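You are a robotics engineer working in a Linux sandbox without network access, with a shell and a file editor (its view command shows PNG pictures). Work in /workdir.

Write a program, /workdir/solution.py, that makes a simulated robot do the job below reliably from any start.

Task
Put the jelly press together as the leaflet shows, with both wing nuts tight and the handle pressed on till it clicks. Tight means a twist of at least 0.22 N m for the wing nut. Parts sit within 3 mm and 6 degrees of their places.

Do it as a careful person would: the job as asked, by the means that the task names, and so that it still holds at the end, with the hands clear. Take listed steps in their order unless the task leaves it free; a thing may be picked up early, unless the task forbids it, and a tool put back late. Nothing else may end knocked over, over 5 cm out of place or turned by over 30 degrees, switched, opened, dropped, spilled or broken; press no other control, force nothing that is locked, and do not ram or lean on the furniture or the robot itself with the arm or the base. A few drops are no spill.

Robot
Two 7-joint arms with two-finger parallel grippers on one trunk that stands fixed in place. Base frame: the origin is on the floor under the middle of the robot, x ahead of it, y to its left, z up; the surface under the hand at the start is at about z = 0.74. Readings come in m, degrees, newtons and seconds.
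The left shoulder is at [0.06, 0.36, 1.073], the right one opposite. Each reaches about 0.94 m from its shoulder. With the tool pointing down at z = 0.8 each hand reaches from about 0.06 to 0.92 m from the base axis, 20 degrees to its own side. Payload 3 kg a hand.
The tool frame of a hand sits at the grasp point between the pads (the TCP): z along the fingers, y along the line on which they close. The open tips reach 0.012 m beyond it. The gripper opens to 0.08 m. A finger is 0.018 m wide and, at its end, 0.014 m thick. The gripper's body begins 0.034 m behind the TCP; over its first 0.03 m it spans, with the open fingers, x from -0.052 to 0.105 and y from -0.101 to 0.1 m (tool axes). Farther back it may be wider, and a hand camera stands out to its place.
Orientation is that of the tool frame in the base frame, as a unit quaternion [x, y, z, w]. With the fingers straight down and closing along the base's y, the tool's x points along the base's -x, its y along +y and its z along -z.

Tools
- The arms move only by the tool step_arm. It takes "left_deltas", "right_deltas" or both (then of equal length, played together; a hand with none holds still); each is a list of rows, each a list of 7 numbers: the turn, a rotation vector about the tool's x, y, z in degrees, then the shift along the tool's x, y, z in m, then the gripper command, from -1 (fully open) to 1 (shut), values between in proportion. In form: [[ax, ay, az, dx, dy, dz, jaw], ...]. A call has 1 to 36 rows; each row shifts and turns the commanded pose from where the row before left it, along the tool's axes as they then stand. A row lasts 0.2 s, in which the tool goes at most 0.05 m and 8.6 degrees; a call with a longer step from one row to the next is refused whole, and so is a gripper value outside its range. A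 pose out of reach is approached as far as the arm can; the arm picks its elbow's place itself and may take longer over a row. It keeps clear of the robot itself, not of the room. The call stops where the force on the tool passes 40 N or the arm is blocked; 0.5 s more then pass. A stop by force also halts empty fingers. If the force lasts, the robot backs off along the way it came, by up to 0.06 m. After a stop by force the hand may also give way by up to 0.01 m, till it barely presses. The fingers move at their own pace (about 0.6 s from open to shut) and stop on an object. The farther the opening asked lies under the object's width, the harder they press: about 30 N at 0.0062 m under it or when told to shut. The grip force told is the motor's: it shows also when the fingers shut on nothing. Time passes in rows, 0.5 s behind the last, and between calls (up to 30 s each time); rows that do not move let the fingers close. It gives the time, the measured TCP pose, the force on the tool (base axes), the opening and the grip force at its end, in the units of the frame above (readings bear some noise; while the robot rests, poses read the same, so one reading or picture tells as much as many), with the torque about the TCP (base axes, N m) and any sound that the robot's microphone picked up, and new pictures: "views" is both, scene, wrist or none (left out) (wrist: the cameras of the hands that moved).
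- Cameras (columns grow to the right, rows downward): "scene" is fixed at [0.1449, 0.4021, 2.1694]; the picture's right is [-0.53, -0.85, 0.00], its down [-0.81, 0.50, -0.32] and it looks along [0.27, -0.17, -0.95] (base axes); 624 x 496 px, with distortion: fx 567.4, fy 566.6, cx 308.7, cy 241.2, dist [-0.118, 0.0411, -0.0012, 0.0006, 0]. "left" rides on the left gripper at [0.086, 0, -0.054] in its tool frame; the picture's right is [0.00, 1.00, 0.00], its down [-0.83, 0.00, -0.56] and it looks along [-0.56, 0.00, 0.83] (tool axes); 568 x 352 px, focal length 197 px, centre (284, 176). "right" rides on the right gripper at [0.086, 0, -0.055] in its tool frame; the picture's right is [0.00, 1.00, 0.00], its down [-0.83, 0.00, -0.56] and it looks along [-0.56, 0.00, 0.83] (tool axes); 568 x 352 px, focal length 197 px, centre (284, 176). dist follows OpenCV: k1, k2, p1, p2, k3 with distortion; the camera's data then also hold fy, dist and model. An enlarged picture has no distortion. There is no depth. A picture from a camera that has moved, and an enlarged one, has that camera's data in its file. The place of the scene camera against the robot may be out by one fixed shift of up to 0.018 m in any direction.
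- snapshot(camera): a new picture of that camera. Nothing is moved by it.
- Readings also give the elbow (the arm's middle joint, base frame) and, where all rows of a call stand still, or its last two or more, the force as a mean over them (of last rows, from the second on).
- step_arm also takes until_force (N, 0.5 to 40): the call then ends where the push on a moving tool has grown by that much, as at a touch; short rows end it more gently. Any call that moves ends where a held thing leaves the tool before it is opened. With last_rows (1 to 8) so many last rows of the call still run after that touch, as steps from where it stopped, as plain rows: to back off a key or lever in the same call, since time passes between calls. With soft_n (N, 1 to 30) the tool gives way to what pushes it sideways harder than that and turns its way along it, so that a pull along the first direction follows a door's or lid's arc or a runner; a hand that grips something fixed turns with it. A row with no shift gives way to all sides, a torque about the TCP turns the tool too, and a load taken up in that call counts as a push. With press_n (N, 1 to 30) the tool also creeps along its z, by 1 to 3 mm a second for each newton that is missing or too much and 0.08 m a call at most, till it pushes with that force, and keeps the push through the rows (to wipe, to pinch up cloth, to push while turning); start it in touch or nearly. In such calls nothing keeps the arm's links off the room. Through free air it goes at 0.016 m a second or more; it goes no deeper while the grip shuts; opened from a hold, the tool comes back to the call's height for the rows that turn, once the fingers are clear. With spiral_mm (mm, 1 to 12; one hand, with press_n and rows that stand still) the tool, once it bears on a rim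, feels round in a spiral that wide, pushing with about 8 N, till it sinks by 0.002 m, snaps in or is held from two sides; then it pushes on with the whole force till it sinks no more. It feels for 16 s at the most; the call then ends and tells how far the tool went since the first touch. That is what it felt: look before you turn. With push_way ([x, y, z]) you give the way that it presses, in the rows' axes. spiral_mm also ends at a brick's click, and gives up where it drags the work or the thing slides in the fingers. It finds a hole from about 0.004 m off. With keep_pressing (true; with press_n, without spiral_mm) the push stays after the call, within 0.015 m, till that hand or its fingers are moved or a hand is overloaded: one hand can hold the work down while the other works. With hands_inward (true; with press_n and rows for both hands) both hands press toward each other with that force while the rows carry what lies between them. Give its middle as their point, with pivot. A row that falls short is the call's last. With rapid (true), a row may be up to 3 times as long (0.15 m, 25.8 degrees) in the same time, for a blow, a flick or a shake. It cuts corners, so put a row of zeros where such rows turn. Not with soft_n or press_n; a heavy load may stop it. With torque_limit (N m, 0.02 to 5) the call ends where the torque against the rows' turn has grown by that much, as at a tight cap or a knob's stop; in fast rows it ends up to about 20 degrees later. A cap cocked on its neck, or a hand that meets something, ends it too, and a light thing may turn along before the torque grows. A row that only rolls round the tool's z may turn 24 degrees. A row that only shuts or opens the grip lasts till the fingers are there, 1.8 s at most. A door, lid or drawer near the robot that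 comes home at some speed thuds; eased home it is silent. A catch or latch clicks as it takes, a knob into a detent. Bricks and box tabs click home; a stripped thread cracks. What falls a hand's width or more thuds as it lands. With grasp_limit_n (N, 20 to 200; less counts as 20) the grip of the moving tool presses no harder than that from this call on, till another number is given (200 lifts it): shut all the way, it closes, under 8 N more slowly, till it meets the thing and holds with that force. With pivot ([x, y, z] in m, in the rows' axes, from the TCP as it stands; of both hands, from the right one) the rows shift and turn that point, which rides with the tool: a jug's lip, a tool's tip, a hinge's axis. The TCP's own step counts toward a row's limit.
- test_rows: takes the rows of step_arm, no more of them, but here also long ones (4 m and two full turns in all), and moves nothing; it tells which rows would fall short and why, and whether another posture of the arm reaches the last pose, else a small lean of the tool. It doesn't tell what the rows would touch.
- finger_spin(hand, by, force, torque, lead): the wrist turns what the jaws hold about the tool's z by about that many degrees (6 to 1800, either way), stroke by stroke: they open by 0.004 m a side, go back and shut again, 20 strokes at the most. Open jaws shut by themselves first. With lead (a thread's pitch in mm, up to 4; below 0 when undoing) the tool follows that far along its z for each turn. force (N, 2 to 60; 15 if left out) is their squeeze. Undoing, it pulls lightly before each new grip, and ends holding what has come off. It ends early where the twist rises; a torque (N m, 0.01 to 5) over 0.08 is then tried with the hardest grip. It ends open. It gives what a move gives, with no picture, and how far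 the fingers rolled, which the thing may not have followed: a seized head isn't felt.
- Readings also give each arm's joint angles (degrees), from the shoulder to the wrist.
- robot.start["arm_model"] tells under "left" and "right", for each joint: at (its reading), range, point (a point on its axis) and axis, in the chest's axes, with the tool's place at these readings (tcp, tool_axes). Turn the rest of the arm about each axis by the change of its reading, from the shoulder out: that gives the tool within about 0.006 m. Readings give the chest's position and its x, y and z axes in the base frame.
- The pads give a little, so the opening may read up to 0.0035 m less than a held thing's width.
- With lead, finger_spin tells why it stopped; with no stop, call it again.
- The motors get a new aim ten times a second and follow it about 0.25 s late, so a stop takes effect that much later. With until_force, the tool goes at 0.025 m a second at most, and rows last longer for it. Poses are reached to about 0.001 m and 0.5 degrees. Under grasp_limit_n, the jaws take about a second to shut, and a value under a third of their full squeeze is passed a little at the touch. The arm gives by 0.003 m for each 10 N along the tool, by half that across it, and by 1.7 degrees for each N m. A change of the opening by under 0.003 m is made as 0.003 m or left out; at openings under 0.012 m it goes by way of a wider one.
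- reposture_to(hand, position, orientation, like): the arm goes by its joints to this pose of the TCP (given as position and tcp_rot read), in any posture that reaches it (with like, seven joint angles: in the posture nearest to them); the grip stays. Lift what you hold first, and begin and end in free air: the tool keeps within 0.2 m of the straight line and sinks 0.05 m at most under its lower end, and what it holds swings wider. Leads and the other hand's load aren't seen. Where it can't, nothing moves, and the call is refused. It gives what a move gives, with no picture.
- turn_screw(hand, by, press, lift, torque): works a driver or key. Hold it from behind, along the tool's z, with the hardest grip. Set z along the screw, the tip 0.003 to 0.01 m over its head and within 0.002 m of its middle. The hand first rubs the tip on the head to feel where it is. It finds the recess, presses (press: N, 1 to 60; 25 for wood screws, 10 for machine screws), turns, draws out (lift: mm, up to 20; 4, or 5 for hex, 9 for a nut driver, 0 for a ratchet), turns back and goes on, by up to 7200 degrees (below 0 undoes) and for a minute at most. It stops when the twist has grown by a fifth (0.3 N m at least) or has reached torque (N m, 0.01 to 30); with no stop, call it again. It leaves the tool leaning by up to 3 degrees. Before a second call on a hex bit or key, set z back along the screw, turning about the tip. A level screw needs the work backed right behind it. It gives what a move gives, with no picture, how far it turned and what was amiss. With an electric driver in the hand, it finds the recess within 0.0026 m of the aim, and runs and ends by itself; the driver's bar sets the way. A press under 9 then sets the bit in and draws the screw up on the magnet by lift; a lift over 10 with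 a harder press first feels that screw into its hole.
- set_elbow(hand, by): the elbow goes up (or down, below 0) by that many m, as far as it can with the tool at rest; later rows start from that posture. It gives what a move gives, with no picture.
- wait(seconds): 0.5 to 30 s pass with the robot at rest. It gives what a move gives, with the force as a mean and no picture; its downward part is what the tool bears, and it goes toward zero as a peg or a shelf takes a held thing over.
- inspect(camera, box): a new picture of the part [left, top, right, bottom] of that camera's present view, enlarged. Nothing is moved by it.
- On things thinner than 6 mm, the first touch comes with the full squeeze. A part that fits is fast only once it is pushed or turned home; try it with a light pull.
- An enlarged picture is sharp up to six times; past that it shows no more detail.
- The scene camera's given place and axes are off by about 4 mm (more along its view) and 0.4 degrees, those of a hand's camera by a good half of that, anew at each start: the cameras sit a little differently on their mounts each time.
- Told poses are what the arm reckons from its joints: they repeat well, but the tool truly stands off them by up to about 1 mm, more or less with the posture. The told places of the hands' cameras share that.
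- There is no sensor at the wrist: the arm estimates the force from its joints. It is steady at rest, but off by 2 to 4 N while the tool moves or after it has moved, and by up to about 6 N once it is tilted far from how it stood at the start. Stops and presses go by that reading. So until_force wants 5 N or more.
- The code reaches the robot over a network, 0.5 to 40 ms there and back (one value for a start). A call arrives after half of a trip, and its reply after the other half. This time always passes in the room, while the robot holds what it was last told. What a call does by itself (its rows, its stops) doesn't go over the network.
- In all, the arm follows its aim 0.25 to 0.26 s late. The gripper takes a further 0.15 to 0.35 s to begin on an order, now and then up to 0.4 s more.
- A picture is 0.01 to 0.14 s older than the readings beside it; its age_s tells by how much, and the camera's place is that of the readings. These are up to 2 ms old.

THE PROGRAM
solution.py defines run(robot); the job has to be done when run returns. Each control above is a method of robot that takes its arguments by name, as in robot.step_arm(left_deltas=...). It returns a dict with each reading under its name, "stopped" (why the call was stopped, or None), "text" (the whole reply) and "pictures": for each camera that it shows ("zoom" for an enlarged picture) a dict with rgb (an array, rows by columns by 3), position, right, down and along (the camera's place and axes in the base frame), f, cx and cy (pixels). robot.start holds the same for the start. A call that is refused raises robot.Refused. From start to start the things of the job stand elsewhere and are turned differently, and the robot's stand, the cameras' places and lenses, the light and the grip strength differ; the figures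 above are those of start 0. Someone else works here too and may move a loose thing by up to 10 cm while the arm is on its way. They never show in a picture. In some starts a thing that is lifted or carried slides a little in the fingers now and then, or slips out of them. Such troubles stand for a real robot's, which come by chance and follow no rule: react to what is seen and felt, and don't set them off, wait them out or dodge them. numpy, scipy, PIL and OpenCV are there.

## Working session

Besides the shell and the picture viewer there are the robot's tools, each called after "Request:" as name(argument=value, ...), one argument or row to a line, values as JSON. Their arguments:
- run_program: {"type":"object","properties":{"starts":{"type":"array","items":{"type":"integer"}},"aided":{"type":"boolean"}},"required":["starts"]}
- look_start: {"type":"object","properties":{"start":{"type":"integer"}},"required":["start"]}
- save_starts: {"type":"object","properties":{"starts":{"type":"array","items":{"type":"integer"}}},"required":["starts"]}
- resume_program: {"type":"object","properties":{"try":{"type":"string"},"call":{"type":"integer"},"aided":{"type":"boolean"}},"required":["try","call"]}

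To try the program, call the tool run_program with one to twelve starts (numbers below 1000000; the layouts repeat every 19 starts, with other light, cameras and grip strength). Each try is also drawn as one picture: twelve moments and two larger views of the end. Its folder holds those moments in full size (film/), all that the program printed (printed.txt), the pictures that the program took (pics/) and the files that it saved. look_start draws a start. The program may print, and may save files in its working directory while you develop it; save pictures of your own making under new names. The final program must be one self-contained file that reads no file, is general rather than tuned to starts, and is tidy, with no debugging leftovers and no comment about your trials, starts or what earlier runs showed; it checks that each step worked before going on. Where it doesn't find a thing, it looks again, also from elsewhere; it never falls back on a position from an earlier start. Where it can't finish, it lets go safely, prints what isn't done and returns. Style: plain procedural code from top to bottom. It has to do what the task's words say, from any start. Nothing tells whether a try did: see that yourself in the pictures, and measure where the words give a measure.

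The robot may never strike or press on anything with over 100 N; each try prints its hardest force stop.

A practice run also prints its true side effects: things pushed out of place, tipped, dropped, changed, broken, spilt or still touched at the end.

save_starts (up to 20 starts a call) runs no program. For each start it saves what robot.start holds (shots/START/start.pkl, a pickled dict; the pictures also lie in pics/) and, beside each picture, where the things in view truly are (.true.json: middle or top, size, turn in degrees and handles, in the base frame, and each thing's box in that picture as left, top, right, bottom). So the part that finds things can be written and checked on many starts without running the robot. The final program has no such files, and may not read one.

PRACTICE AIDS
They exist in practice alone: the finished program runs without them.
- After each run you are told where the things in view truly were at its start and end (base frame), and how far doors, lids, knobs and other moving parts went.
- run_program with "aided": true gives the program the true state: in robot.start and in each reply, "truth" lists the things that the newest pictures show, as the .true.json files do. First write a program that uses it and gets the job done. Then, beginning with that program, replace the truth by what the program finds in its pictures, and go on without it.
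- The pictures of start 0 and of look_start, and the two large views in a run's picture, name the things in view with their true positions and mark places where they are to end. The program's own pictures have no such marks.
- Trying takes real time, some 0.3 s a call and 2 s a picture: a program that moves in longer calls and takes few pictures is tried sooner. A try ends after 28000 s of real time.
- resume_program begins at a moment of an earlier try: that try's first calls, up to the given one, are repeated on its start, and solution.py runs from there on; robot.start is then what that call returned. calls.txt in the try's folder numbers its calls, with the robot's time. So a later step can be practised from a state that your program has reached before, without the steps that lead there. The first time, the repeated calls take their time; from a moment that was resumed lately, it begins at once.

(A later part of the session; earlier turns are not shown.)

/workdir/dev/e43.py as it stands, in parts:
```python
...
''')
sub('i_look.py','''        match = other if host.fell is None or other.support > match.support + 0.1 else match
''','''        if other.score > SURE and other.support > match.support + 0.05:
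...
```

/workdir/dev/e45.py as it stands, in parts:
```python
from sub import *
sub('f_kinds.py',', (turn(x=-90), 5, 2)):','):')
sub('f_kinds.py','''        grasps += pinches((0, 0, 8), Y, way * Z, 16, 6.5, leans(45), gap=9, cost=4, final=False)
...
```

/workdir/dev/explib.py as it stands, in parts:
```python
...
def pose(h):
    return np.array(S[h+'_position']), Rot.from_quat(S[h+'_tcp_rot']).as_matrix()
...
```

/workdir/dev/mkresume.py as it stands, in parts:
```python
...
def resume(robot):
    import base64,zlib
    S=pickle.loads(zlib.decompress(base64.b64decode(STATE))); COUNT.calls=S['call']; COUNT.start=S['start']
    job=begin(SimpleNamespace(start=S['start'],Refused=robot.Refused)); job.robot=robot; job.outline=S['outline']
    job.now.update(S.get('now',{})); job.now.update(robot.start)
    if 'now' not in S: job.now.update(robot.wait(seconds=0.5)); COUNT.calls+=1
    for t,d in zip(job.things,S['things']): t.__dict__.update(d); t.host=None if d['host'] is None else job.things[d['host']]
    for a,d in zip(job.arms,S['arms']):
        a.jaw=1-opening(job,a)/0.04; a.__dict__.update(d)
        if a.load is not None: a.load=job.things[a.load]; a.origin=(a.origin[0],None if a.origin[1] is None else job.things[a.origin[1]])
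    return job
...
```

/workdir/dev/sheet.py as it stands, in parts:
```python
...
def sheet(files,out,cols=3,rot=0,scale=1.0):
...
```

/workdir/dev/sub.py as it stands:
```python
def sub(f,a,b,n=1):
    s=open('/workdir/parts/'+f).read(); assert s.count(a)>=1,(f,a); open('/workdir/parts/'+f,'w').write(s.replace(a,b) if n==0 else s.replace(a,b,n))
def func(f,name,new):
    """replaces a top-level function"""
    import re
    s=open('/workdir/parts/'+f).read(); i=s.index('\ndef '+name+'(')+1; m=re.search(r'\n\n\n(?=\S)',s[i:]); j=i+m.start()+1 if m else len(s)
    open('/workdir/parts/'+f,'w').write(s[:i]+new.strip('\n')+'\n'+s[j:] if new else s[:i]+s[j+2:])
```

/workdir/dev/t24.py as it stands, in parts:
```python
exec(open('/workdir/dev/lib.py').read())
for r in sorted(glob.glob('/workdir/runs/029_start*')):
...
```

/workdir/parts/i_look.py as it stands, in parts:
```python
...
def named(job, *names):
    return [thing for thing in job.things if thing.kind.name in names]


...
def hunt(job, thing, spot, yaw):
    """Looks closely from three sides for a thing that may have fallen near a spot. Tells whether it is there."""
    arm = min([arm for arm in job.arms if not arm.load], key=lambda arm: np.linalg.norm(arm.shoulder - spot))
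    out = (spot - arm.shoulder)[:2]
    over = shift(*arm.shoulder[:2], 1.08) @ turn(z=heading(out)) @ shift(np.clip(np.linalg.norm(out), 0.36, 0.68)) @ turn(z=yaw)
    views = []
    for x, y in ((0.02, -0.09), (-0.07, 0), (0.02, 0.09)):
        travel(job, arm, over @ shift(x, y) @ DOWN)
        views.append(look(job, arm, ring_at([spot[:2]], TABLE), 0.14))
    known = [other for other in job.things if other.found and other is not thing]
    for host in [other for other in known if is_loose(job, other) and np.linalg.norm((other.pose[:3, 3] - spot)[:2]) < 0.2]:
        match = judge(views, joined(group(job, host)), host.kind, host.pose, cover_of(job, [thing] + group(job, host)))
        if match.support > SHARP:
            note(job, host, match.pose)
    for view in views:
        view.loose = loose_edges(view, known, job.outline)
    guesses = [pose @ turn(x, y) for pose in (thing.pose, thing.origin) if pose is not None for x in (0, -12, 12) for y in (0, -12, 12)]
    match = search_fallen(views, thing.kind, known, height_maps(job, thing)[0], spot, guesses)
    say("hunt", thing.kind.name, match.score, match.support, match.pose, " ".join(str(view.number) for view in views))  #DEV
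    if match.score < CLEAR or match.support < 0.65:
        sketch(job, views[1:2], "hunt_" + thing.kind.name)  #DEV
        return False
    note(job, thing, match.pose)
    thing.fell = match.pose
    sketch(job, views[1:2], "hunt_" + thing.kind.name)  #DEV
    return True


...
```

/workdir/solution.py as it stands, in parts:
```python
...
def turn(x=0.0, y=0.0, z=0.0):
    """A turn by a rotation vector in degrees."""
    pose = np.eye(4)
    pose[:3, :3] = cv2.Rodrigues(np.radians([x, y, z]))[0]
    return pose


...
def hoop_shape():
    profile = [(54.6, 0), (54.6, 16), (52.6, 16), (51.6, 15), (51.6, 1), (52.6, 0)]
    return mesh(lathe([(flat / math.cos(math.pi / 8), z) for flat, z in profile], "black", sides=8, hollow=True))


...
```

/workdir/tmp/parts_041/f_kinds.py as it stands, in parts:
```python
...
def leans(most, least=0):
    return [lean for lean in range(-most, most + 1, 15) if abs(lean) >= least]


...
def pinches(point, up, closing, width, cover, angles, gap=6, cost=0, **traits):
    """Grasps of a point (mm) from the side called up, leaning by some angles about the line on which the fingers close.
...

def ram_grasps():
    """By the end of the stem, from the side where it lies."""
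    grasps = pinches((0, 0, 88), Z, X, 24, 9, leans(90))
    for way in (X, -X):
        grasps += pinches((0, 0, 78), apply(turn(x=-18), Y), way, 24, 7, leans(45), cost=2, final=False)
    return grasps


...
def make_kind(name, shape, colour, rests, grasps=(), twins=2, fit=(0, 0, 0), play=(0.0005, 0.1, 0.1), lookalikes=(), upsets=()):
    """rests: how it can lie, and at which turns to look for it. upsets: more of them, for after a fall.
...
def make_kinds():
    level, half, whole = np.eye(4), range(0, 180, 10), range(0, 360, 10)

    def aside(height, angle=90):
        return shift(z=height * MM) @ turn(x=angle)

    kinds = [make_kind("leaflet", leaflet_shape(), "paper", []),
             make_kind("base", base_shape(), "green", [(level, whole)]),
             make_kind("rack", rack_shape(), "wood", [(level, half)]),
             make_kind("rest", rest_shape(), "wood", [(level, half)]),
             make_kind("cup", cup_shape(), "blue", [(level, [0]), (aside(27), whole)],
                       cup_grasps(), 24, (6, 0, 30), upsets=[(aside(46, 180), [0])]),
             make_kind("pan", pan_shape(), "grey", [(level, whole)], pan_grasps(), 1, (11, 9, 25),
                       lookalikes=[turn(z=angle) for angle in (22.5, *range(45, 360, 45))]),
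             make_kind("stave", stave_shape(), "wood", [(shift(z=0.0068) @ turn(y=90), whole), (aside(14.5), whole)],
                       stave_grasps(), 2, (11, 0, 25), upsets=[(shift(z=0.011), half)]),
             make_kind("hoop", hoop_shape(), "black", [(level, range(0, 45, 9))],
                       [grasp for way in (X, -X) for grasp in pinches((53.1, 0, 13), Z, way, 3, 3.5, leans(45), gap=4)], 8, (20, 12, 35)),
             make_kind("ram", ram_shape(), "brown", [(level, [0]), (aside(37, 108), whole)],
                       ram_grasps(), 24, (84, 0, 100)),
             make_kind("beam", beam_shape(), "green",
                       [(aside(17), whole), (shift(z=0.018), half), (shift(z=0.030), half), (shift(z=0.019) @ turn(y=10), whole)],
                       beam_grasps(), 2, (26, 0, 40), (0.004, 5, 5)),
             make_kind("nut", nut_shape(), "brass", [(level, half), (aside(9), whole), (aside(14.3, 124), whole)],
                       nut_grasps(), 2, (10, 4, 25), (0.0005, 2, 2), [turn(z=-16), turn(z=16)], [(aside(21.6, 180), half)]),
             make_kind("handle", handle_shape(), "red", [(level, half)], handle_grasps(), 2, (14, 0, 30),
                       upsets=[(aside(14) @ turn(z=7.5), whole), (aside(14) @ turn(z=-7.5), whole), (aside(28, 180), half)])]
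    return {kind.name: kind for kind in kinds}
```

```bash
cd /workdir; cat dev/devpart.py | cut -c1-220; for s in 16 3 6 11; do echo == $s; grep -E "DROP|hunt|SETBACK|PLAN|FAILED" runs/040_start$s/log.txt | grep -B5 -m1 "no hand can bring the \(nut\|handle\)" | cut -c1-165; done
```

```text
# ---- development only
import pickle, time
COUNT = SimpleNamespace(calls=0, pics=0, sketches=0, t0=time.process_time())
def fmt(a):
    if isinstance(a, np.ndarray) and a.shape == (4, 4): return f"[{a[0,3]:.4f} {a[1,3]:.4f} {a[2,3]:.4f} h{heading(a[:,0]):.0f} t{tilt(a):.0f}]"
    if isinstance(a, (np.ndarray, list, tuple)): return "(" + " ".join(f"{x:.1f}" for x in a) + ")"
    if isinstance(a, (float, np.floating)): return f"{a:.2f}"
    return str(a)
def say(*a):
    open("log.txt", "a").write(f"{COUNT.calls:4d} " + " ".join(fmt(x) for x in a) + "\n")
def delta(a, b):
    t = to_twist(inverse(a) @ b)
    return np.r_[t[:3] * 1000, t[3:]]
def trace(job, arm, control, arguments):
    COUNT.calls += 1
    n = job.now; s = arm.side
    extra = {k: v for k, v in arguments.items() if k in ("until_force", "press_n", "torque_limit", "spiral_mm", "soft_n")}
    rows = arguments.get(s + "_deltas")
    open("trace.txt", "a").write(f"{COUNT.calls:4d} t{n['clock']:.0f} {s} {len(rows) if rows else 'swing'} {extra or ''} {fmt(tool_pose(job, arm))} w{n[s+'_width']*1000:.1f} g{n[s+'_grip_force']} F{fmt(n[s+'_contact_forc
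    open("texts.txt", "a").write(f"{COUNT.calls:4d} {n['text']}\n")
    if n["stopped"] and "as much as was asked" not in n["stopped"]: say("  STOP", n["stopped"][:110])
    for l in n["text"].splitlines():
        if l.startswith("heard"): say("  HEARD", l)
def keep(job, arm, picture, view):
    COUNT.calls += 1; COUNT.pics += 1
    view.number = COUNT.calls
    p = dict(picture); p["state"] = {k: v for k, v in job.now.items() if k not in ("text", "arm_model", "pictures", "truth")}
    p["side"], p["mount"], p["white"], p["pivot"] = arm.side, arm.mount, arm.white, arm.pivot
    p["things"] = [(t.kind.name, t.pose, t.found, t.host and t.host.kind.name, t.seat, t is arm.load) for t in job.things]
    pickle.dump(p, open(f"p{COUNT.calls:04d}.pkl", "wb"))
def sketch(job, views, name):
    from PIL import Image
    for v in views:
        im = cv2.resize(v.rgb, None, fx=1.5, fy=1.5, interpolation=cv2.INTER_CUBIC)
        for t in job.things:
            if t.found and in_picture(v, project(v, apply(t.pose, t.shape.points))[0]).any():
                p = project(v, edge_points(v, t.shape, t.pose, cover_of(job, [t]), 3)[0])[0]
                p = np.round((p + .5) * 1.5 - .5).astype(int); im[p[:, 1], p[:, 0]] = (255, 0, 255)
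        cv2.putText(im, f"{v.number} {name}", (3, 14), 0, 0.5, (255, 255, 0))
        Image.fromarray(im).save(f"s{v.number:04d}_{name}.jpg", quality=92)
def checkpoint(job):
    if not hasattr(COUNT, "start"):
        COUNT.start = {k: v for k, v in job.robot.start.items() if k != "truth"}
        COUNT.start["pictures"] = {c: dict(p, rgb=np.zeros_like(p["rgb"])) for c, p in COUNT.start["pictures"].items()}
    index = lambda items, x: next((k for k, y in enumerate(items) if y is x), None)
    S = dict(start=COUNT.start, outline=job.outline, now={k: v for k, v in job.now.items() if k not in ("arm_model", "pictures", "truth")},
             things=[dict({k: v for k, v in t.__dict__.items() if k not in ("kind", "shape", "grasps")}, host=index(job.things, t.host)) for t in job.things],
             arms=[dict(mount=a.mount, pivot=a.pivot, white=a.white, calibrated=a.calibrated, jaw=a.jaw, grip=a.grip, load=index(job.things, a.load), grasp=a.grasp,
                        origin=a.origin and (a.origin[0], index(job.things, a.origin[1]))) for a in job.arms])
    pickle.dump(S, open(f"c{COUNT.calls:04d}.pkl", "wb"))
== 16
 836 PLAN nut 15.85 left 41.60 2.39 False [0.5017 0.3435 0.7568 h89 t156]
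 856 PLAN nut 1.11 right 41.60 0.00 True [0.6100 -0.1800 0.7580 h-150 t180]
 892 PLAN nut 33.68 left 32.03 10.99 False [0.7976 0.0460 0.7633 h178 t170]
 905 SETBACK the fingers missed the nut
 930 hunt nut 12.84 0.96 [0.8161 0.0406 0.7423 h-1 t8] 926 928 930
 930 SETBACK no hand can bring the nut to its place
== 3
 635 PLAN nut 1.12 right 41.60 0.00 True [0.4880 0.1640 0.7580 h-120 t180]
 671 PLAN nut 38.64 right 15.78 7.14 False [0.7886 -0.0617 0.7634 h123 t139]
 681 DROP nut early [0.7917 -0.0607 0.9096 h124 t138]
 685 SETBACK the nut slipped out of the fingers
 707 hunt nut 11.98 0.95 [0.7782 -0.0390 0.7462 h-34 t91] 703 705 707
 707 SETBACK no hand can bring the nut to its place
== 6
1712 SETBACK the handle slipped out of the fingers
1734 hunt handle 17.99 0.91 [0.7336 -0.0093 0.7533 h9 t90] 1730 1732 1734
1734 PLAN handle 29.04 right 62.45 8.04 False [0.7123 -0.0330 0.7717 h107 t139]
1744 SETBACK the fingers missed the handle
1767 hunt handle 14.40 0.90 [0.7712 -0.0024 0.7535 h11 t91] 1763 1765 1767
1767 SETBACK no hand can bring the handle to its place
== 11
1580 hunt handle 19.78 0.90 [0.7569 0.2455 0.7394 h114 t0] 1576 1578 1580
1580 PLAN handle 1.26 left 28.00 0.14 True [0.7569 0.2455 0.7619 h90 t165]
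1590 DROP handle early [0.7558 0.2441 1.0482 h91 t165]
1594 SETBACK the handle slipped out of the fingers
1617 hunt handle 13.50 0.91 [0.6326 0.1822 0.7644 h128 t92] 1613 1615 1617
1617 SETBACK no hand can bring the handle to its place
```

```bash
cd /workdir; python - <<'E'
import sys; sys.path.insert(0,'dev')
from sub import sub
s=open('dev/devpart.py').read()
s=s.replace(""", grasp=a.grasp,
                        origin=a.origin and (a.origin[0], index(job.things, a.origin[1]))) for a in job.arms])""", """, grasp=a.grasp) for a in job.arms])""")
open('dev/devpart.py','w').write(s)
s=open('dev/mkresume.py').read()
s=s.replace("; a.origin=(a.origin[0],None if a.origin[1] is None else job.things[a.origin[1]])","")
open('dev/mkresume.py','w').write(s)
E
for r in runs/03[4-6]_start* runs/041_start*; do s=${r##*start}; echo -n "$r L$((s%19)): "; grep -E "PLAN (nut|handle|beam|pan|cup|ram|hoop)" $r/log.txt | awk '{ if ($4>5 || $7>4) printf "%s:%s/%s(%s,%s) ", $3,$4,$7,substr($9,2,4),substr($10,1,5)}'; echo; done | sort -k2,2V | cut -c1-260
```

```text
runs/034_start0 L0: beam:5.67/1.27(0.69,-0.31) beam:12.88/1.27(0.76,0.159) beam:5.21/1.27(0.55,-0.41) nut:17.91/2.00(0.85,0.557) nut:19.93/2.39(0.53,0.309) nut:23.87/1.39(0.66,-0.17) nut:14.23/1.39(0.55,-0.39) nut:20.28/2.39(0.55,-0.39) handle:15.04/2.14(0.88,
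runs/035_start95 L0: beam:5.74/1.27(0.69,-0.31) nut:22.64/1.00(0.66,-0.18) nut:13.71/1.39(0.52,0.097) nut:19.22/2.39(0.53,0.091) nut:31.03/4.14(0.86,0.562) nut:4.68/4.14(0.53,0.338) nut:30.97/4.14(0.52,0.334) nut:29.87/4.56(0.52,0.336) nut:24.82/4.56(0.53,0.33
runs/041_start209 L0: beam:5.86/1.27(0.69,-0.31) beam:12.77/1.27(0.76,0.159) beam:5.40/1.27(0.55,-0.40) nut:17.75/2.00(0.85,0.554) nut:22.77/1.00(0.66,-0.17) nut:13.85/1.39(0.52,0.099) nut:15.96/2.39(0.52,0.099) nut:30.22/4.14(0.85,0.564) nut:14.41/1.39(0.53,0
runs/034_start1 L1: nut:13.68/1.39(0.73,0.466) nut:13.74/1.39(0.74,-0.32) 
runs/036_start115 L1: nut:13.70/1.39(0.73,0.469) nut:13.78/1.39(0.74,-0.32) nut:17.84/2.39(0.80,-0.25) 
runs/041_start210 L1: nut:13.83/1.39(0.73,0.463) nut:14.07/1.39(0.74,-0.32) 
runs/034_start2 L2: nut:15.02/2.00(0.34,-0.31) nut:23.24/1.39(0.70,0.403) nut:13.62/1.39(0.45,0.370) nut:19.70/2.39(0.45,0.372) 
runs/036_start116 L2: nut:15.00/2.00(0.34,-0.31) nut:22.31/5.20(0.34,-0.31) nut:15.70/2.00(0.34,-0.31) nut:23.84/1.39(0.71,0.404) nut:13.31/1.39(0.47,0.389) nut:19.25/2.39(0.46,0.387) nut:22.80/5.38(0.34,-0.31) nut:15.25/2.00(0.34,-0.31) 
runs/041_start211 L2: nut:15.09/2.00(0.34,-0.31) nut:22.30/1.00(0.70,0.400) nut:13.33/1.39(0.60,-0.07) nut:15.34/2.39(0.59,-0.07) 
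runs/034_start3 L3: 
runs/035_start98 L3: nut:18.75/3.56(0.60,0.499) nut:28.84/4.14(0.60,0.506) nut:25.24/4.14(0.49,0.321) nut:13.10/1.39(0.51,0.330) nut:19.15/2.39(0.51,0.331) nut:42.55/9.31(0.77,-0.06) nut:29.30/9.31(0.49,0.162) nut:13.04/1.39(0.50,0.164) nut:19.06/2.39(0.50,0.1
runs/036_start117 L3: nut:17.35/2.00(0.60,0.501) nut:28.81/3.00(0.60,0.506) nut:13.10/1.39(0.51,0.330) nut:19.12/2.39(0.51,0.332) nut:37.60/7.34(0.79,-0.05) nut:8.07/7.34(0.50,0.172) nut:20.66/3.56(0.50,-0.55) 
runs/035_start99 L4: beam:22.34/4.00(0.83,-0.27) beam:7.42/2.27(0.66,-0.20) nut:14.05/1.39(0.50,0.500) nut:21.86/1.00(0.63,-0.42) nut:13.00/1.39(0.66,-0.16) nut:28.43/4.14(0.65,-0.15) nut:23.85/4.14(0.56,-0.46) nut:13.00/1.39(0.66,-0.16) nut:19.02/2.39(0.66,-0
runs/036_start118 L4: beam:22.44/4.00(0.83,-0.27) beam:7.37/2.27(0.66,-0.19) nut:14.01/1.39(0.50,0.497) nut:21.94/1.00(0.63,-0.42) nut:13.01/1.39(0.66,-0.15) nut:28.46/4.14(0.65,-0.14) nut:13.11/1.39(0.56,-0.46) nut:19.49/2.39(0.56,-0.45) 
runs/034_start5 L5: nut:25.29/1.39(0.77,-0.02) nut:13.25/1.39(0.49,0.369) nut:19.27/2.39(0.50,0.368) nut:28.59/4.14(0.83,0.560) nut:24.41/4.14(0.49,0.370) nut:13.42/1.39(0.68,-0.08) nut:20.57/3.56(0.68,-0.08) 
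runs/036_start119 L5: nut:25.22/1.39(0.77,-0.02) nut:13.25/1.39(0.49,0.369) nut:28.71/4.14(0.83,0.556) nut:24.27/4.14(0.68,-0.08) nut:13.36/1.39(0.63,0.395) nut:19.39/2.39(0.64,0.394) nut:29.84/4.14(0.48,0.361) nut:13.33/1.39(0.49,0.373) nut:19.52/2.39(0.49,0.
runs/035_start101 L6: beam:13.33/2.56(0.85,-0.16) nut:22.36/3.56(0.72,0.415) nut:23.82/1.39(0.59,-0.27) nut:14.16/1.39(0.58,-0.38) nut:23.90/1.00(0.71,0.405) nut:29.30/4.14(0.71,0.412) nut:14.66/1.39(0.50,0.315) nut:21.19/3.56(0.50,0.316) nut:28.69/4.14(0.57,-
runs/036_start120 L6: pan:7.76/2.02(0.63,0.286) pan:8.78/2.02(0.66,0.478) pan:24.79/7.65(0.52,0.417) pan:16.18/7.65(0.44,0.257) pan:16.31/7.65(0.58,0.354) pan:18.47/7.65(0.33,0.620) pan:18.64/7.65(0.32,0.619) pan:16.75/7.65(0.57,0.384) pan:8.19/7.65(0.56,0.404
runs/034_start7 L7: nut:17.19/2.00(0.41,0.465) nut:21.69/3.56(0.69,-0.34) handle:12.38/2.14(0.39,-0.06) 
runs/034_start8 L8: beam:21.12/4.52(0.80,-0.43) nut:16.39/2.00(0.61,0.534) nut:24.68/1.00(0.78,-0.07) nut:13.81/1.39(0.55,-0.53) nut:19.89/2.39(0.55,-0.53) 
runs/034_start9 L9: pan:8.18/3.00(0.57,0.323) pan:10.34/3.00(0.33,0.620) nut:13.81/1.39(0.62,0.462) nut:17.06/1.39(0.66,-0.23) handle:13.84/1.27(0.80,-0.00) 
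runs/035_start104 L9: pan:8.86/0.00(0.57,0.320) pan:19.94/5.98(0.70,0.275) pan:23.32/5.68(0.60,0.272) pan:8.88/0.00(0.57,0.322) pan:19.94/5.98(0.70,0.275) 
runs/036_start123 L9: pan:10.16/4.00(0.57,0.324) 
runs/035_start105 L10: beam:7.74/2.27(0.53,-0.50) nut:15.82/1.39(0.37,0.260) nut:23.45/1.39(0.52,-0.30) nut:13.71/1.39(0.55,-0.25) nut:28.58/4.14(0.55,-0.26) nut:13.71/1.39(0.55,-0.25) nut:19.54/2.39(0.55,-0.25) 
runs/036_start124 L10: beam:7.71/2.27(0.53,-0.50) nut:15.80/1.39(0.37,0.261) nut:23.49/1.39(0.52,-0.30) nut:28.96/4.14(0.52,-0.30) nut:13.53/1.39(0.40,0.205) nut:19.28/2.39(0.40,0.205) 
runs/041_start200 L10: beam:7.84/2.27(0.53,-0.51) nut:15.94/1.39(0.37,0.259) nut:23.49/1.39(0.52,-0.30) nut:13.74/1.39(0.55,-0.25) nut:15.56/2.39(0.55,-0.26) 
runs/035_start106 L11: beam:23.56/4.14(0.65,-0.20) beam:8.15/2.27(0.87,-0.42) nut:15.26/1.39(0.64,-0.39) nut:17.22/2.00(0.45,0.479) handle:5.15/0.56(0.76,0.103) 
runs/036_start125 L11: beam:23.48/4.14(0.65,-0.20) beam:8.07/2.27(0.87,-0.41) nut:15.40/1.39(0.65,-0.39) nut:17.24/2.00(0.45,0.477) nut:29.90/4.14(0.46,0.484) nut:13.52/1.39(0.49,0.399) nut:32.82/5.62(0.49,0.407) nut:27.31/2.39(0.48,0.404) nut:13.52/1.39(0.49,
runs/041_start201 L11: beam:23.76/4.14(0.65,-0.20) beam:8.34/2.27(0.87,-0.41) nut:15.22/1.39(0.64,-0.39) nut:17.56/2.00(0.45,0.479) nut:29.19/2.39(0.46,0.485) nut:13.65/1.39(0.49,0.397) nut:15.83/2.39(0.48,0.397) handle:15.03/2.14(0.75,0.061) 
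runs/034_start12 L12: nut:15.35/1.39(0.31,0.154) nut:15.35/1.39(0.38,0.256) nut:29.93/4.56(0.45,0.193) nut:13.02/1.39(0.47,-0.38) nut:19.04/2.39(0.47,-0.38) 
runs/041_start202 L12: nut:14.87/1.39(0.38,0.252) nut:27.85/2.39(0.32,0.155) nut:13.38/1.39(0.54,-0.09) nut:15.41/2.39(0.54,-0.09) 
runs/034_start13 L13: nut:15.18/1.39(0.58,0.587) nut:18.64/2.00(0.46,-0.21) 
runs/041_start203 L13: nut:15.44/1.39(0.58,0.584) nut:19.75/3.56(0.46,-0.21) nut:26.71/2.39(0.54,-0.24) nut:14.14/1.39(0.53,-0.14) nut:16.35/2.39(0.53,-0.13) 
runs/035_start109 L14: pan:6.46/2.02(0.43,0.464) beam:6.52/2.27(0.57,-0.40) beam:6.53/2.27(0.57,-0.39) beam:6.56/2.27(0.57,-0.39) beam:6.55/2.27(0.57,-0.39) beam:6.54/2.27(0.57,-0.39) beam:6.54/2.27(0.57,-0.39) beam:6.55/2.27(0.57,-0.39) beam:6.54/2.27(0.57,-0
runs/036_start128 L14: pan:6.46/2.02(0.43,0.465) beam:6.54/2.27(0.57,-0.39) nut:15.50/1.39(0.68,-0.17) nut:22.97/1.00(0.59,0.324) nut:13.16/1.39(0.55,-0.16) nut:29.21/4.14(0.54,-0.16) nut:13.20/1.39(0.54,-0.17) nut:28.24/4.14(0.54,-0.16) nut:13.20/1.39(0.54,-0
runs/041_start204 L14: pan:6.47/2.02(0.43,0.466) beam:6.68/2.27(0.57,-0.39) nut:15.81/1.39(0.67,-0.17) nut:23.11/1.00(0.58,0.323) nut:30.92/4.14(0.54,0.287) nut:13.30/1.39(0.54,-0.17) nut:15.31/2.39(0.54,-0.17) 
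runs/035_start110 L15: 
runs/036_start129 L15: pan:8.93/4.00(0.68,0.324) nut:15.24/1.39(0.54,0.235) nut:21.68/3.56(0.69,-0.35) 
runs/041_start205 L15: pan:8.93/4.00(0.68,0.324) nut:17.27/1.39(0.54,0.233) nut:21.88/3.56(0.69,-0.35) nut:30.43/2.39(0.44,0.180) nut:14.19/1.39(0.50,0.345) nut:16.36/2.39(0.50,0.339) 
runs/034_start16 L16: nut:15.52/1.39(0.81,0.454) nut:17.08/2.00(0.70,-0.09) nut:17.48/2.00(0.70,-0.09) nut:20.73/3.56(0.70,-0.09) 
runs/035_start111 L16: nut:15.52/1.39(0.81,0.453) nut:17.16/2.00(0.70,-0.10) nut:32.09/5.17(0.74,-0.02) nut:44.12/9.30(0.73,-0.03) nut:32.57/9.30(0.60,-0.29) nut:13.11/1.39(0.62,-0.18) nut:20.96/3.00(0.62,-0.18) 
runs/041_start206 L16: nut:15.61/1.39(0.82,0.450) nut:17.35/2.00(0.70,-0.10) nut:21.74/5.62(0.90,0.464) nut:17.89/2.56(0.45,0.404) nut:28.27/4.14(0.71,-0.09) nut:13.15/1.39(0.60,-0.29) nut:15.05/2.39(0.60,-0.29) 
runs/034_start17 L17: beam:8.72/2.27(0.73,-0.54) nut:13.36/1.39(0.39,0.170) nut:10.92/1.39(0.39,0.173) nut:13.06/1.39(0.39,0.172) nut:27.30/3.56(0.70,-0.06) nut:13.50/1.39(0.53,-0.30) nut:28.41/4.14(0.53,-0.29) nut:13.56/1.39(0.52,-0.31) nut:19.65/2.39(0.52,-0
runs/035_start112 L17: beam:7.99/2.27(0.72,-0.54) nut:13.35/1.39(0.40,0.168) nut:27.29/3.56(0.70,-0.07) nut:13.49/1.39(0.53,-0.30) nut:28.39/4.14(0.52,-0.30) nut:24.01/4.14(0.51,-0.30) nut:13.11/1.39(0.40,0.179) nut:26.25/2.00(0.40,0.181) nut:12.91/1.39(0.50,0
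runs/041_start207 L17: beam:8.54/2.27(0.73,-0.54) nut:13.48/1.39(0.39,0.170) nut:27.43/3.56(0.70,-0.06) nut:13.63/1.39(0.53,-0.30) nut:17.24/3.00(0.53,-0.30) 
runs/035_start113 L18: nut:14.87/1.39(0.75,0.265) nut:22.10/1.00(0.70,-0.39) nut:13.08/1.39(0.54,0.225) nut:19.13/2.39(0.54,0.222) handle:17.67/3.27(0.82,0.008) 
runs/036_start132 L18: 
runs/041_start208 L18: nut:14.87/1.39(0.75,0.265) nut:20.51/3.56(0.70,-0.38) handle:17.85/3.27(0.82,0.012) 
```

```bash
cd /workdir/dev; cat ../parts/g_room.py ../parts/c_arm.py; cat > t51.py <<'E'
from lib import *
say=lambda *a:None
ims=[]
for r,c,name in (('040_start16',930,'nut'),('040_start3',707,'nut'),('040_start6',1767,'handle'),('040_start11',1617,'handle')):
    job=at_call(r,c)
    th=[t for t in named(job,name) if t.host is None and t.found][0]
    print(r,fmt(th.pose),[round(float(np.linalg.norm(th.pose[:2,3]-a.shoulder[:2])),3) for a in job.arms])
    ims.append(topview(job,r))
sheet(ims,2)
E
python t51.py
```

```text
# ---------------------------------------------------------------- keeping clear of things

CELL = 0.002
MAP_CORNER = np.array([-0.1, -1.0])


def box_points(low, high, spacing):
    """Points all over the faces of a box (mm)."""
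    lines = [np.linspace(a, b, math.ceil((b - a) / spacing) + 1) for a, b in zip(low, high)]
    points = np.stack(np.meshgrid(*lines), -1).reshape(-1, 3)
    return points[((points == low) | (points == high)).any(1)] * MM


BODY = np.vstack([box_points(low, high, 14) for low, high in (
    ((-23, -102, -62), (23, 102, -34)), ((-33, -102, -105), (33, 102, -62)), ((-53, -14, -85), (-23, 14, -47)),
    ((75, -13, -78), (111, 13, -45)), ((33, -13, -115), (100, 13, -65)), ((-48, -48, -200), (48, 48, -105)))])
FINGER = np.vstack([box_points((-x, near, back), (x, far, front), 6)
                    for x, near, far, back, front in ((9.5, 0, 14.5, -7, 12), (11, 2, 21, -18, -7), (13, 6, 28, -34, -18))])


def finger_points(opening):
    points = FINGER + [0, opening / 2, 0]
    return np.vstack([points, points * [1, -1, 1]])


def height_maps(job, without=None):
    """How high the table, the things on it and the arms' feet reach, with all of them widened by some mm."""
    heights = np.full((1000, 750), TABLE, np.float32)
    cover = triangles([thing for thing in job.things if thing is not without and thing.pose is not None])
    corners = np.round((cover[..., :2] - MAP_CORNER) / CELL * 16).astype(np.int32)
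    tops = cover[..., 2].max(1)
    for k in np.argsort(tops):
        cv2.fillConvexPoly(heights, corners[k], float(tops[k]), cv2.LINE_8, 4)
    for arm in job.arms:
        cv2.circle(heights, ((arm.shoulder[:2] - MAP_CORNER) / CELL).astype(int).tolist(), 45, 1.2, -1)
    maps = {0: heights}
    for before, margin in zip((0, 2, 4, 6, 20, 40), (2, 4, 6, 20, 40, 60)):
        size = margin - before + 1
        heights = maps[margin] = cv2.dilate(heights, cv2.getStructuringElement(cv2.MORPH_ELLIPSE, (size, size)))
    return maps


def headroom(heights, points):
    """How far the lowest of each row of points is over a height map."""
    cells = np.clip(np.round((points[..., :2] - MAP_CORNER) / CELL).astype(int), 0, np.array(heights.shape[::-1]) - 1)
    return (points[..., 2] - heights[cells[..., 1], cells[..., 0]]).min(-1)


def arm_room(maps, arm, angles):
    """How far the wrist and the forearm are over everything. The forearm bulges toward the other arm."""
    tools, joints, axes = chain(arm, angles)
    along, inward = axes[:, 4], axes[:, 5] * -arm.sign * np.sign(arm.axes[5, 1])
    along = along * np.sign(np.sum(along * (joints[:, 5] - joints[:, 3]), 1, keepdims=True))

    def balls(*places):
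        return np.stack([joints[:, 5] - back * along + aside * inward for back, aside in places], 1)

    thick = np.concatenate([balls((0, 0), (0, 0.04), (0, 0.08), (0.18, 0.045), (0.23, 0), (0.28, 0), (0.33, 0)),
                            carried(tools, np.array([[0, 0, -0.2], [0, 0, -0.25]]))], 1)
    return np.minimum(headroom(maps[60], thick) - 0.06, headroom(maps[40], balls((0.06, 0.09), (0.1, 0.085), (0.14, 0.075))) - 0.05)


def bulk(arm):
    """Points on the hand and on what it holds, in the tool frame."""
    points = [BODY, finger_points(0.04 * (1 - arm.jaw))]
    if arm.load:
        corners = arm.load.kind.shape.points / MM
        points.append(apply(arm.grip, box_points(corners.min(0), corners.max(0), 20)))
    return np.vstack(points)


def raised(pose, points, level):
    """A pose lifted till all its points are over a level."""
    return shift(z=max(0, level - apply(pose, points)[:, 2].min())) @ pose


def route(job, arm, goal):
    """The joint angles of stops on a way through free air, from straight over the hand to straight over a goal."""
    maps, points, here = height_maps(job, arm.load), bulk(arm), tool_pose(job, arm)
    levels = np.arange(0.86, 1.11, 0.03)
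    seeds = joint_angles(job, arm), solve(arm, goal[None])[0][0]
    ends = []
    for pose, seed in zip((here, goal), seeds):
        angles, reached = solve(arm, np.array([raised(pose, points, level) for level in levels]), [seed] * len(levels))
        ends.append(angles[reached] if reached.any() else np.array([seed]))
    pairs = sorted(np.ndindex(len(ends[0]), len(ends[1])), key=lambda pair: sum(pair) + max(pair))
    for detour in (False, True):
        for first, last in pairs:
            stops = [ends[0][first], (ends[0][first] + ends[1][last]) / 2, ends[1][last]]
            if detour:
                middle = raised(chain(arm, stops[1][None])[0][0], points, 1.1)
                out = middle[:2, 3] - arm.shoulder[:2]
                middle[:2, 3] = arm.shoulder[:2] + 0.5 * out / np.linalg.norm(out)
                stops[1] = solve(arm, middle[None], stops[1][None])[0][0]
            path = np.vstack([np.linspace(a, b, 2 + int(np.abs(a - b).max() / 2)) for a, b in zip(stops, stops[1:])])
            swept = carried(chain(arm, path)[0], points)
            if swept[..., 2].min() > 0.85 and min(headroom(maps[20], swept).min(), arm_room(maps, arm, path).min()) > 0.015:
                return stops if detour or np.abs(stops[0] - stops[2])[:6].max() > 45 else stops[::2]
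    raise Setback(f"the {arm.side} arm has no free way")


# ---------------------------------------------------------------- the arms

DOWN = turn(y=180)


def make_arm(start, side):
    """The kinematic chain of one arm, in the base frame."""
    model = start["arm_model"][side]
    chest = shift(*start["chest position"])
    chest[:3, :3] = np.array(start["chest axes"]).T
    axes = np.array(model["axis"]) / np.linalg.norm(model["axis"], axis=1, keepdims=True)
    screws = np.zeros((7, 4, 4))
    screws[:, :3, :3] = np.cross(np.eye(3), axes[:, None])
    screws[:, :3, 3] = np.cross(model["point"], axes)
    limits = np.array(model["range"]) + [8, -8]
    limits[6] += [-5, 5]
    limits[0, 1] = 63  # the elbow short of the trunk
    limits[3, 0] = 40  # short of the stretched elbow
    limits[5, 0] = 8  # short of the stretched wrist
    sign = 1 if side == "left" else -1
    return SimpleNamespace(side=side, sign=sign, chest=chest, axes=axes, screws=screws, limits=limits,
                           points=np.array(model["point"]), zero=np.array(model["at"]),
                           tool=frame(model["tcp"], np.array(model["tool_axes"]).T), shoulder=apply(chest, model["point"][0]),
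                           park=shift(0.33, 0.62 * sign, 1.15) @ turn(z=45 * sign) @ DOWN,
                           lens=None, mount=np.eye(4), calibrated=False, white=None, pivot=np.zeros(3),
                           aim=None, jaw=-1.0, load=None, grasp=None, grip=None)


def chain(arm, angles):
    """Tool poses, joint places and joint axes for rows of joint angles."""
    link = np.tile(arm.chest, (len(angles), 1, 1))
    points, axes = [], []
    for k, screw in enumerate(arm.screws):
        points.append(link[:, :3, :3] @ arm.points[k] + link[:, :3, 3])
        axes.append(link[:, :3, :3] @ arm.axes[k])
        change = np.radians(angles[:, k] - arm.zero[k])[:, None, None]
        link = link @ (np.eye(4) + np.sin(change) * screw + (1 - np.cos(change)) * (screw @ screw))
    return link @ arm.tool, np.stack(points, 1), np.stack(axes, 1)


def solve(arm, goals, seeds=None):
    """Joint angles with the elbow up that come nearest to some tool poses, and which of them get there."""
    if seeds is None:
        out = goals[:, :3, 3] - 0.2 * goals[:, :3, 2] - arm.shoulder
        swing = np.degrees(np.arctan2(out[:, 1], out[:, 0]))
        yaw = np.degrees(np.arctan2(-goals[:, 0, 1] - goals[:, 1, 0], goals[:, 1, 1] - goals[:, 0, 0]))
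        seeds = np.tile([0.0, 15, 0, 110, 0, 65, 0], (len(goals), 1))
        seeds[:, 0] = -arm.sign * swing
        seeds[:, 6] = (arm.sign * (yaw - swing) + 225) % 360 - 225
    angles = np.array(seeds, float)
    for step in range(30):
        tools, points, axes = chain(arm, angles)
        spin = Rotation.from_matrix(goals[:, :3, :3] @ tools[:, :3, :3].transpose(0, 2, 1)).as_rotvec()
        error = np.c_[goals[:, :3, 3] - tools[:, :3, 3], 0.3 * spin][..., None]
        rates = np.concatenate([np.cross(axes, tools[:, None, :3, 3] - points), 0.3 * axes], 2)
        pull = np.zeros((len(goals), 7, 1))
        pull[:, 2, 0] = -np.radians(angles[:, 2]) * 0.5 * (step < 12)
        back = rates.transpose(0, 2, 1)
        change = pull + rates @ np.linalg.solve(back @ rates + 0.001 * np.eye(6), error - back @ pull)
        change = np.degrees(change[..., 0])
        change /= np.maximum(1, np.abs(change).max(1, keepdims=True) / 20)
        angles = np.clip(angles + change, *arm.limits.T)
    return angles, (np.linalg.norm(error[..., 0], axis=1) < 0.001) & (np.abs(angles[:, 2]) < 50)
040_start16 [0.8161 0.0406 0.7423 h-1 t8] [0.821, 0.856]
040_start3 [0.7782 -0.0390 0.7462 h-34 t91] [0.822, 0.787]
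040_start6 [0.7427 0.0253 0.7398 h86 t0] [0.76, 0.784]
040_start11 [0.7630 0.1030 0.7381 h79 t0] [0.748, 0.842]
```

```bash
cd /workdir/dev; cat > t51.py <<'E'
from lib import *
say=lambda *a:None
ims=[]
for r,c,name in (('040_start16',935,'nut'),('040_start3',712,'nut'),('040_start6',1770,'handle'),('040_start11',1620,'handle')):
    job=at_call(r,c)
    for th in [t for t in named(job,name) if t.host is None and t.found]:
        print(r,fmt(th.pose),[round(float(np.linalg.norm(th.pose[:2,3]-a.shoulder[:2])),3) for a in job.arms])
    ims.append(topview(job,r))
sheet(ims,2)
E
python t51.py; for r in 16 3 6 11; do grep -E "no hand can bring the (nut|handle)" ../runs/040_start$r/log.txt | head -2;  ls ../runs/040_start$r/c0*.pkl ../runs/040_start$r/c1*.pkl 2>/dev/null| tail -4 | xargs -n1 basename | tr '\n' ' '; done; sed -n 45,60p lib.py | grep -A2 at_call
```

```text
040_start16 [0.8161 0.0406 0.7423 h-1 t8] [0.821, 0.856]
040_start3 [0.7782 -0.0390 0.7462 h-34 t91] [0.822, 0.787]
040_start6 [0.7427 0.0253 0.7398 h86 t0] [0.76, 0.784]
040_start11 [0.7630 0.1030 0.7381 h79 t0] [0.748, 0.842]
 930 SETBACK no hand can bring the nut to its place
 952 SETBACK no hand can bring the nut to its place
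c1231.pkl c1236.pkl c1272.pkl c1292.pkl  707 SETBACK no hand can bring the nut to its place
 727 SETBACK no hand can bring the nut to its place
c0910.pkl c0946.pkl c0982.pkl c1002.pkl 1767 SETBACK no hand can bring the handle to its place
1788 SETBACK no hand can bring the handle to its place
c1869.pkl c1889.pkl c1910.pkl c1931.pkl 1617 SETBACK no hand can bring the handle to its place
1639 SETBACK no hand can bring the handle to its place
c1727.pkl c1749.pkl c1771.pkl c1793.pkl 
```

View /workdir/tmp/s.png

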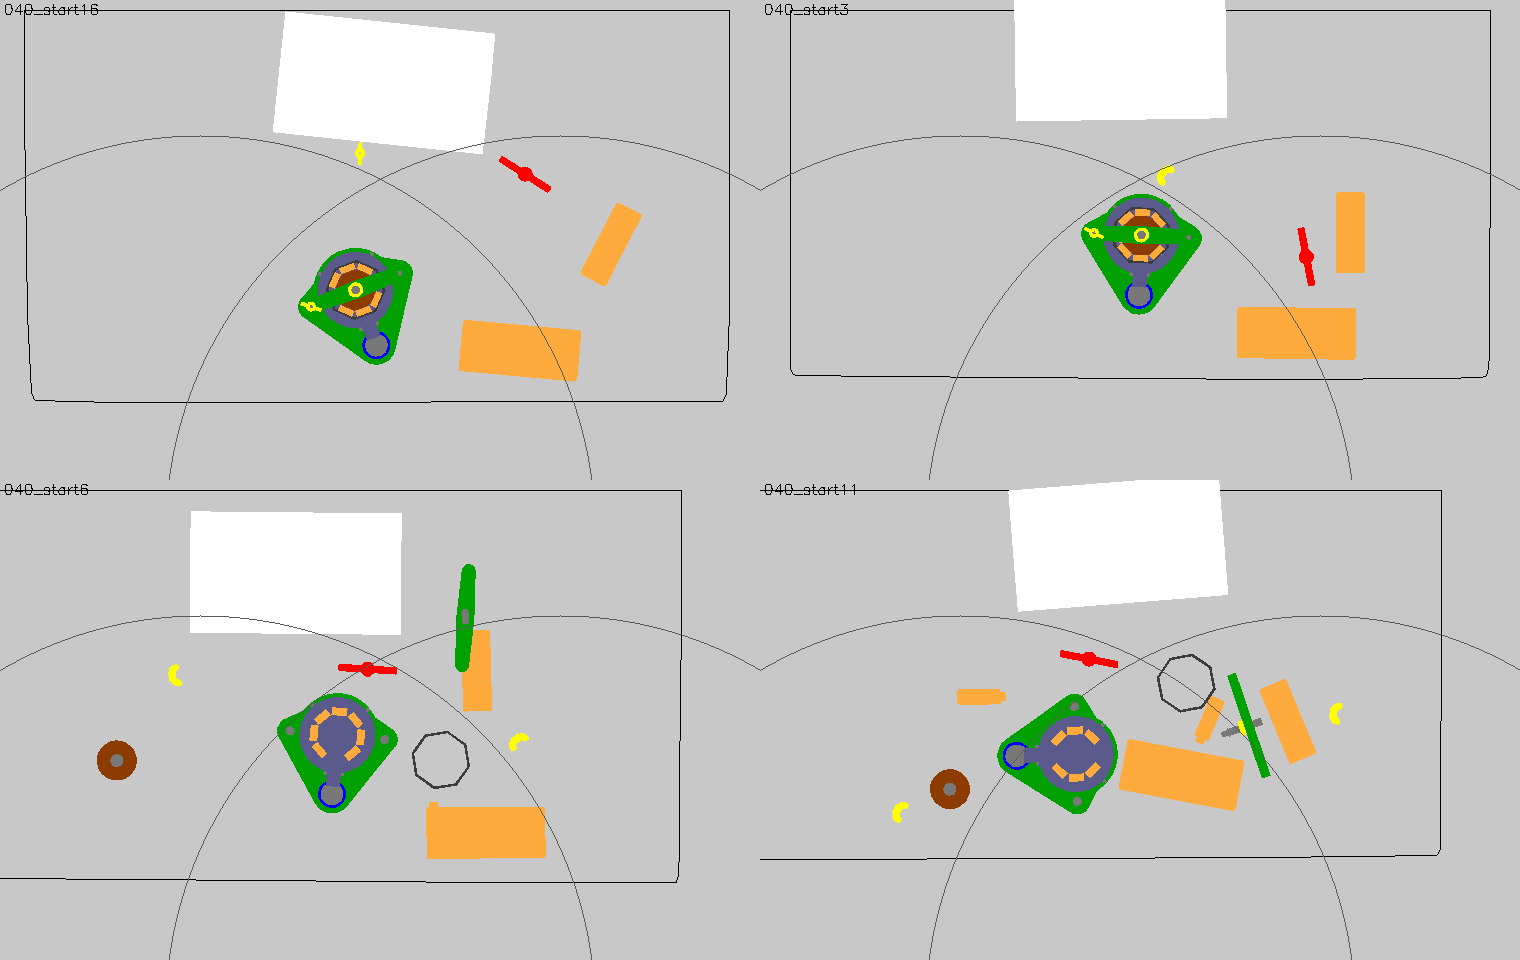

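```bash
cd /workdir; python - <<'E'
import sys; sys.path.insert(0,'dev')
from sub import sub
sub('f_kinds.py', '''                       [grasp for way in (X, -X) for grasp in pinches((53.1, 0, 13), Z, way, 3, 3.5, leans(45), gap=4)], 8, (20, 12, 35)),''', '''                       hoop_grasps(), 8, (20, 12, 35)),''')
sub('f_kinds.py', '''def ram_grasps():''', '''def hoop_grasps():
    """By the wall."""
    return [grasp for way in (X, -X) for grasp in pinches((53.1, 0, 13), Z, way, 3, 3.5, leans(45), gap=4)]


def ram_grasps():''')
sub('f_kinds.py', '''             make_kind("hoop", hoop_shape(), "black", [(level, range(0, 45, 9))],
                       hoop_grasps(), 8, (20, 12, 35)),''', '''             make_kind("hoop", hoop_shape(), "black", [(level, range(0, 45, 9))], hoop_grasps(), 8, (20, 12, 35)),''')
sub('i_look.py', '''    guesses = [pose @ turn(x, y) for pose in (thing.pose, thing.origin) if pose is not None for x in (0, -12, 12) for y in (0, -12, 12)]
''', '''    guesses = [pose @ turn(x, y) for pose in (thing.pose, thing.origin) if pose is not None
               for x in (0, -12, 12) for y in (0, -12, 12)]
''')
s=open('dev/lib.py').read().replace("/c0*.pkl","/c[0-9]*.pkl"); open('dev/lib.py','w').write(s)
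E
python build.py final; python dev/names.py; awk 'length>132 {print FNR": "length}' solution.py; python build.py; rm -rf tmp/parts_042; cp -r parts tmp/parts_042
```

```text
1912 lines
unused {'run'}
249: 133
778: 134
1290: 134
1455: 135
1567: 133
1999 lines
```

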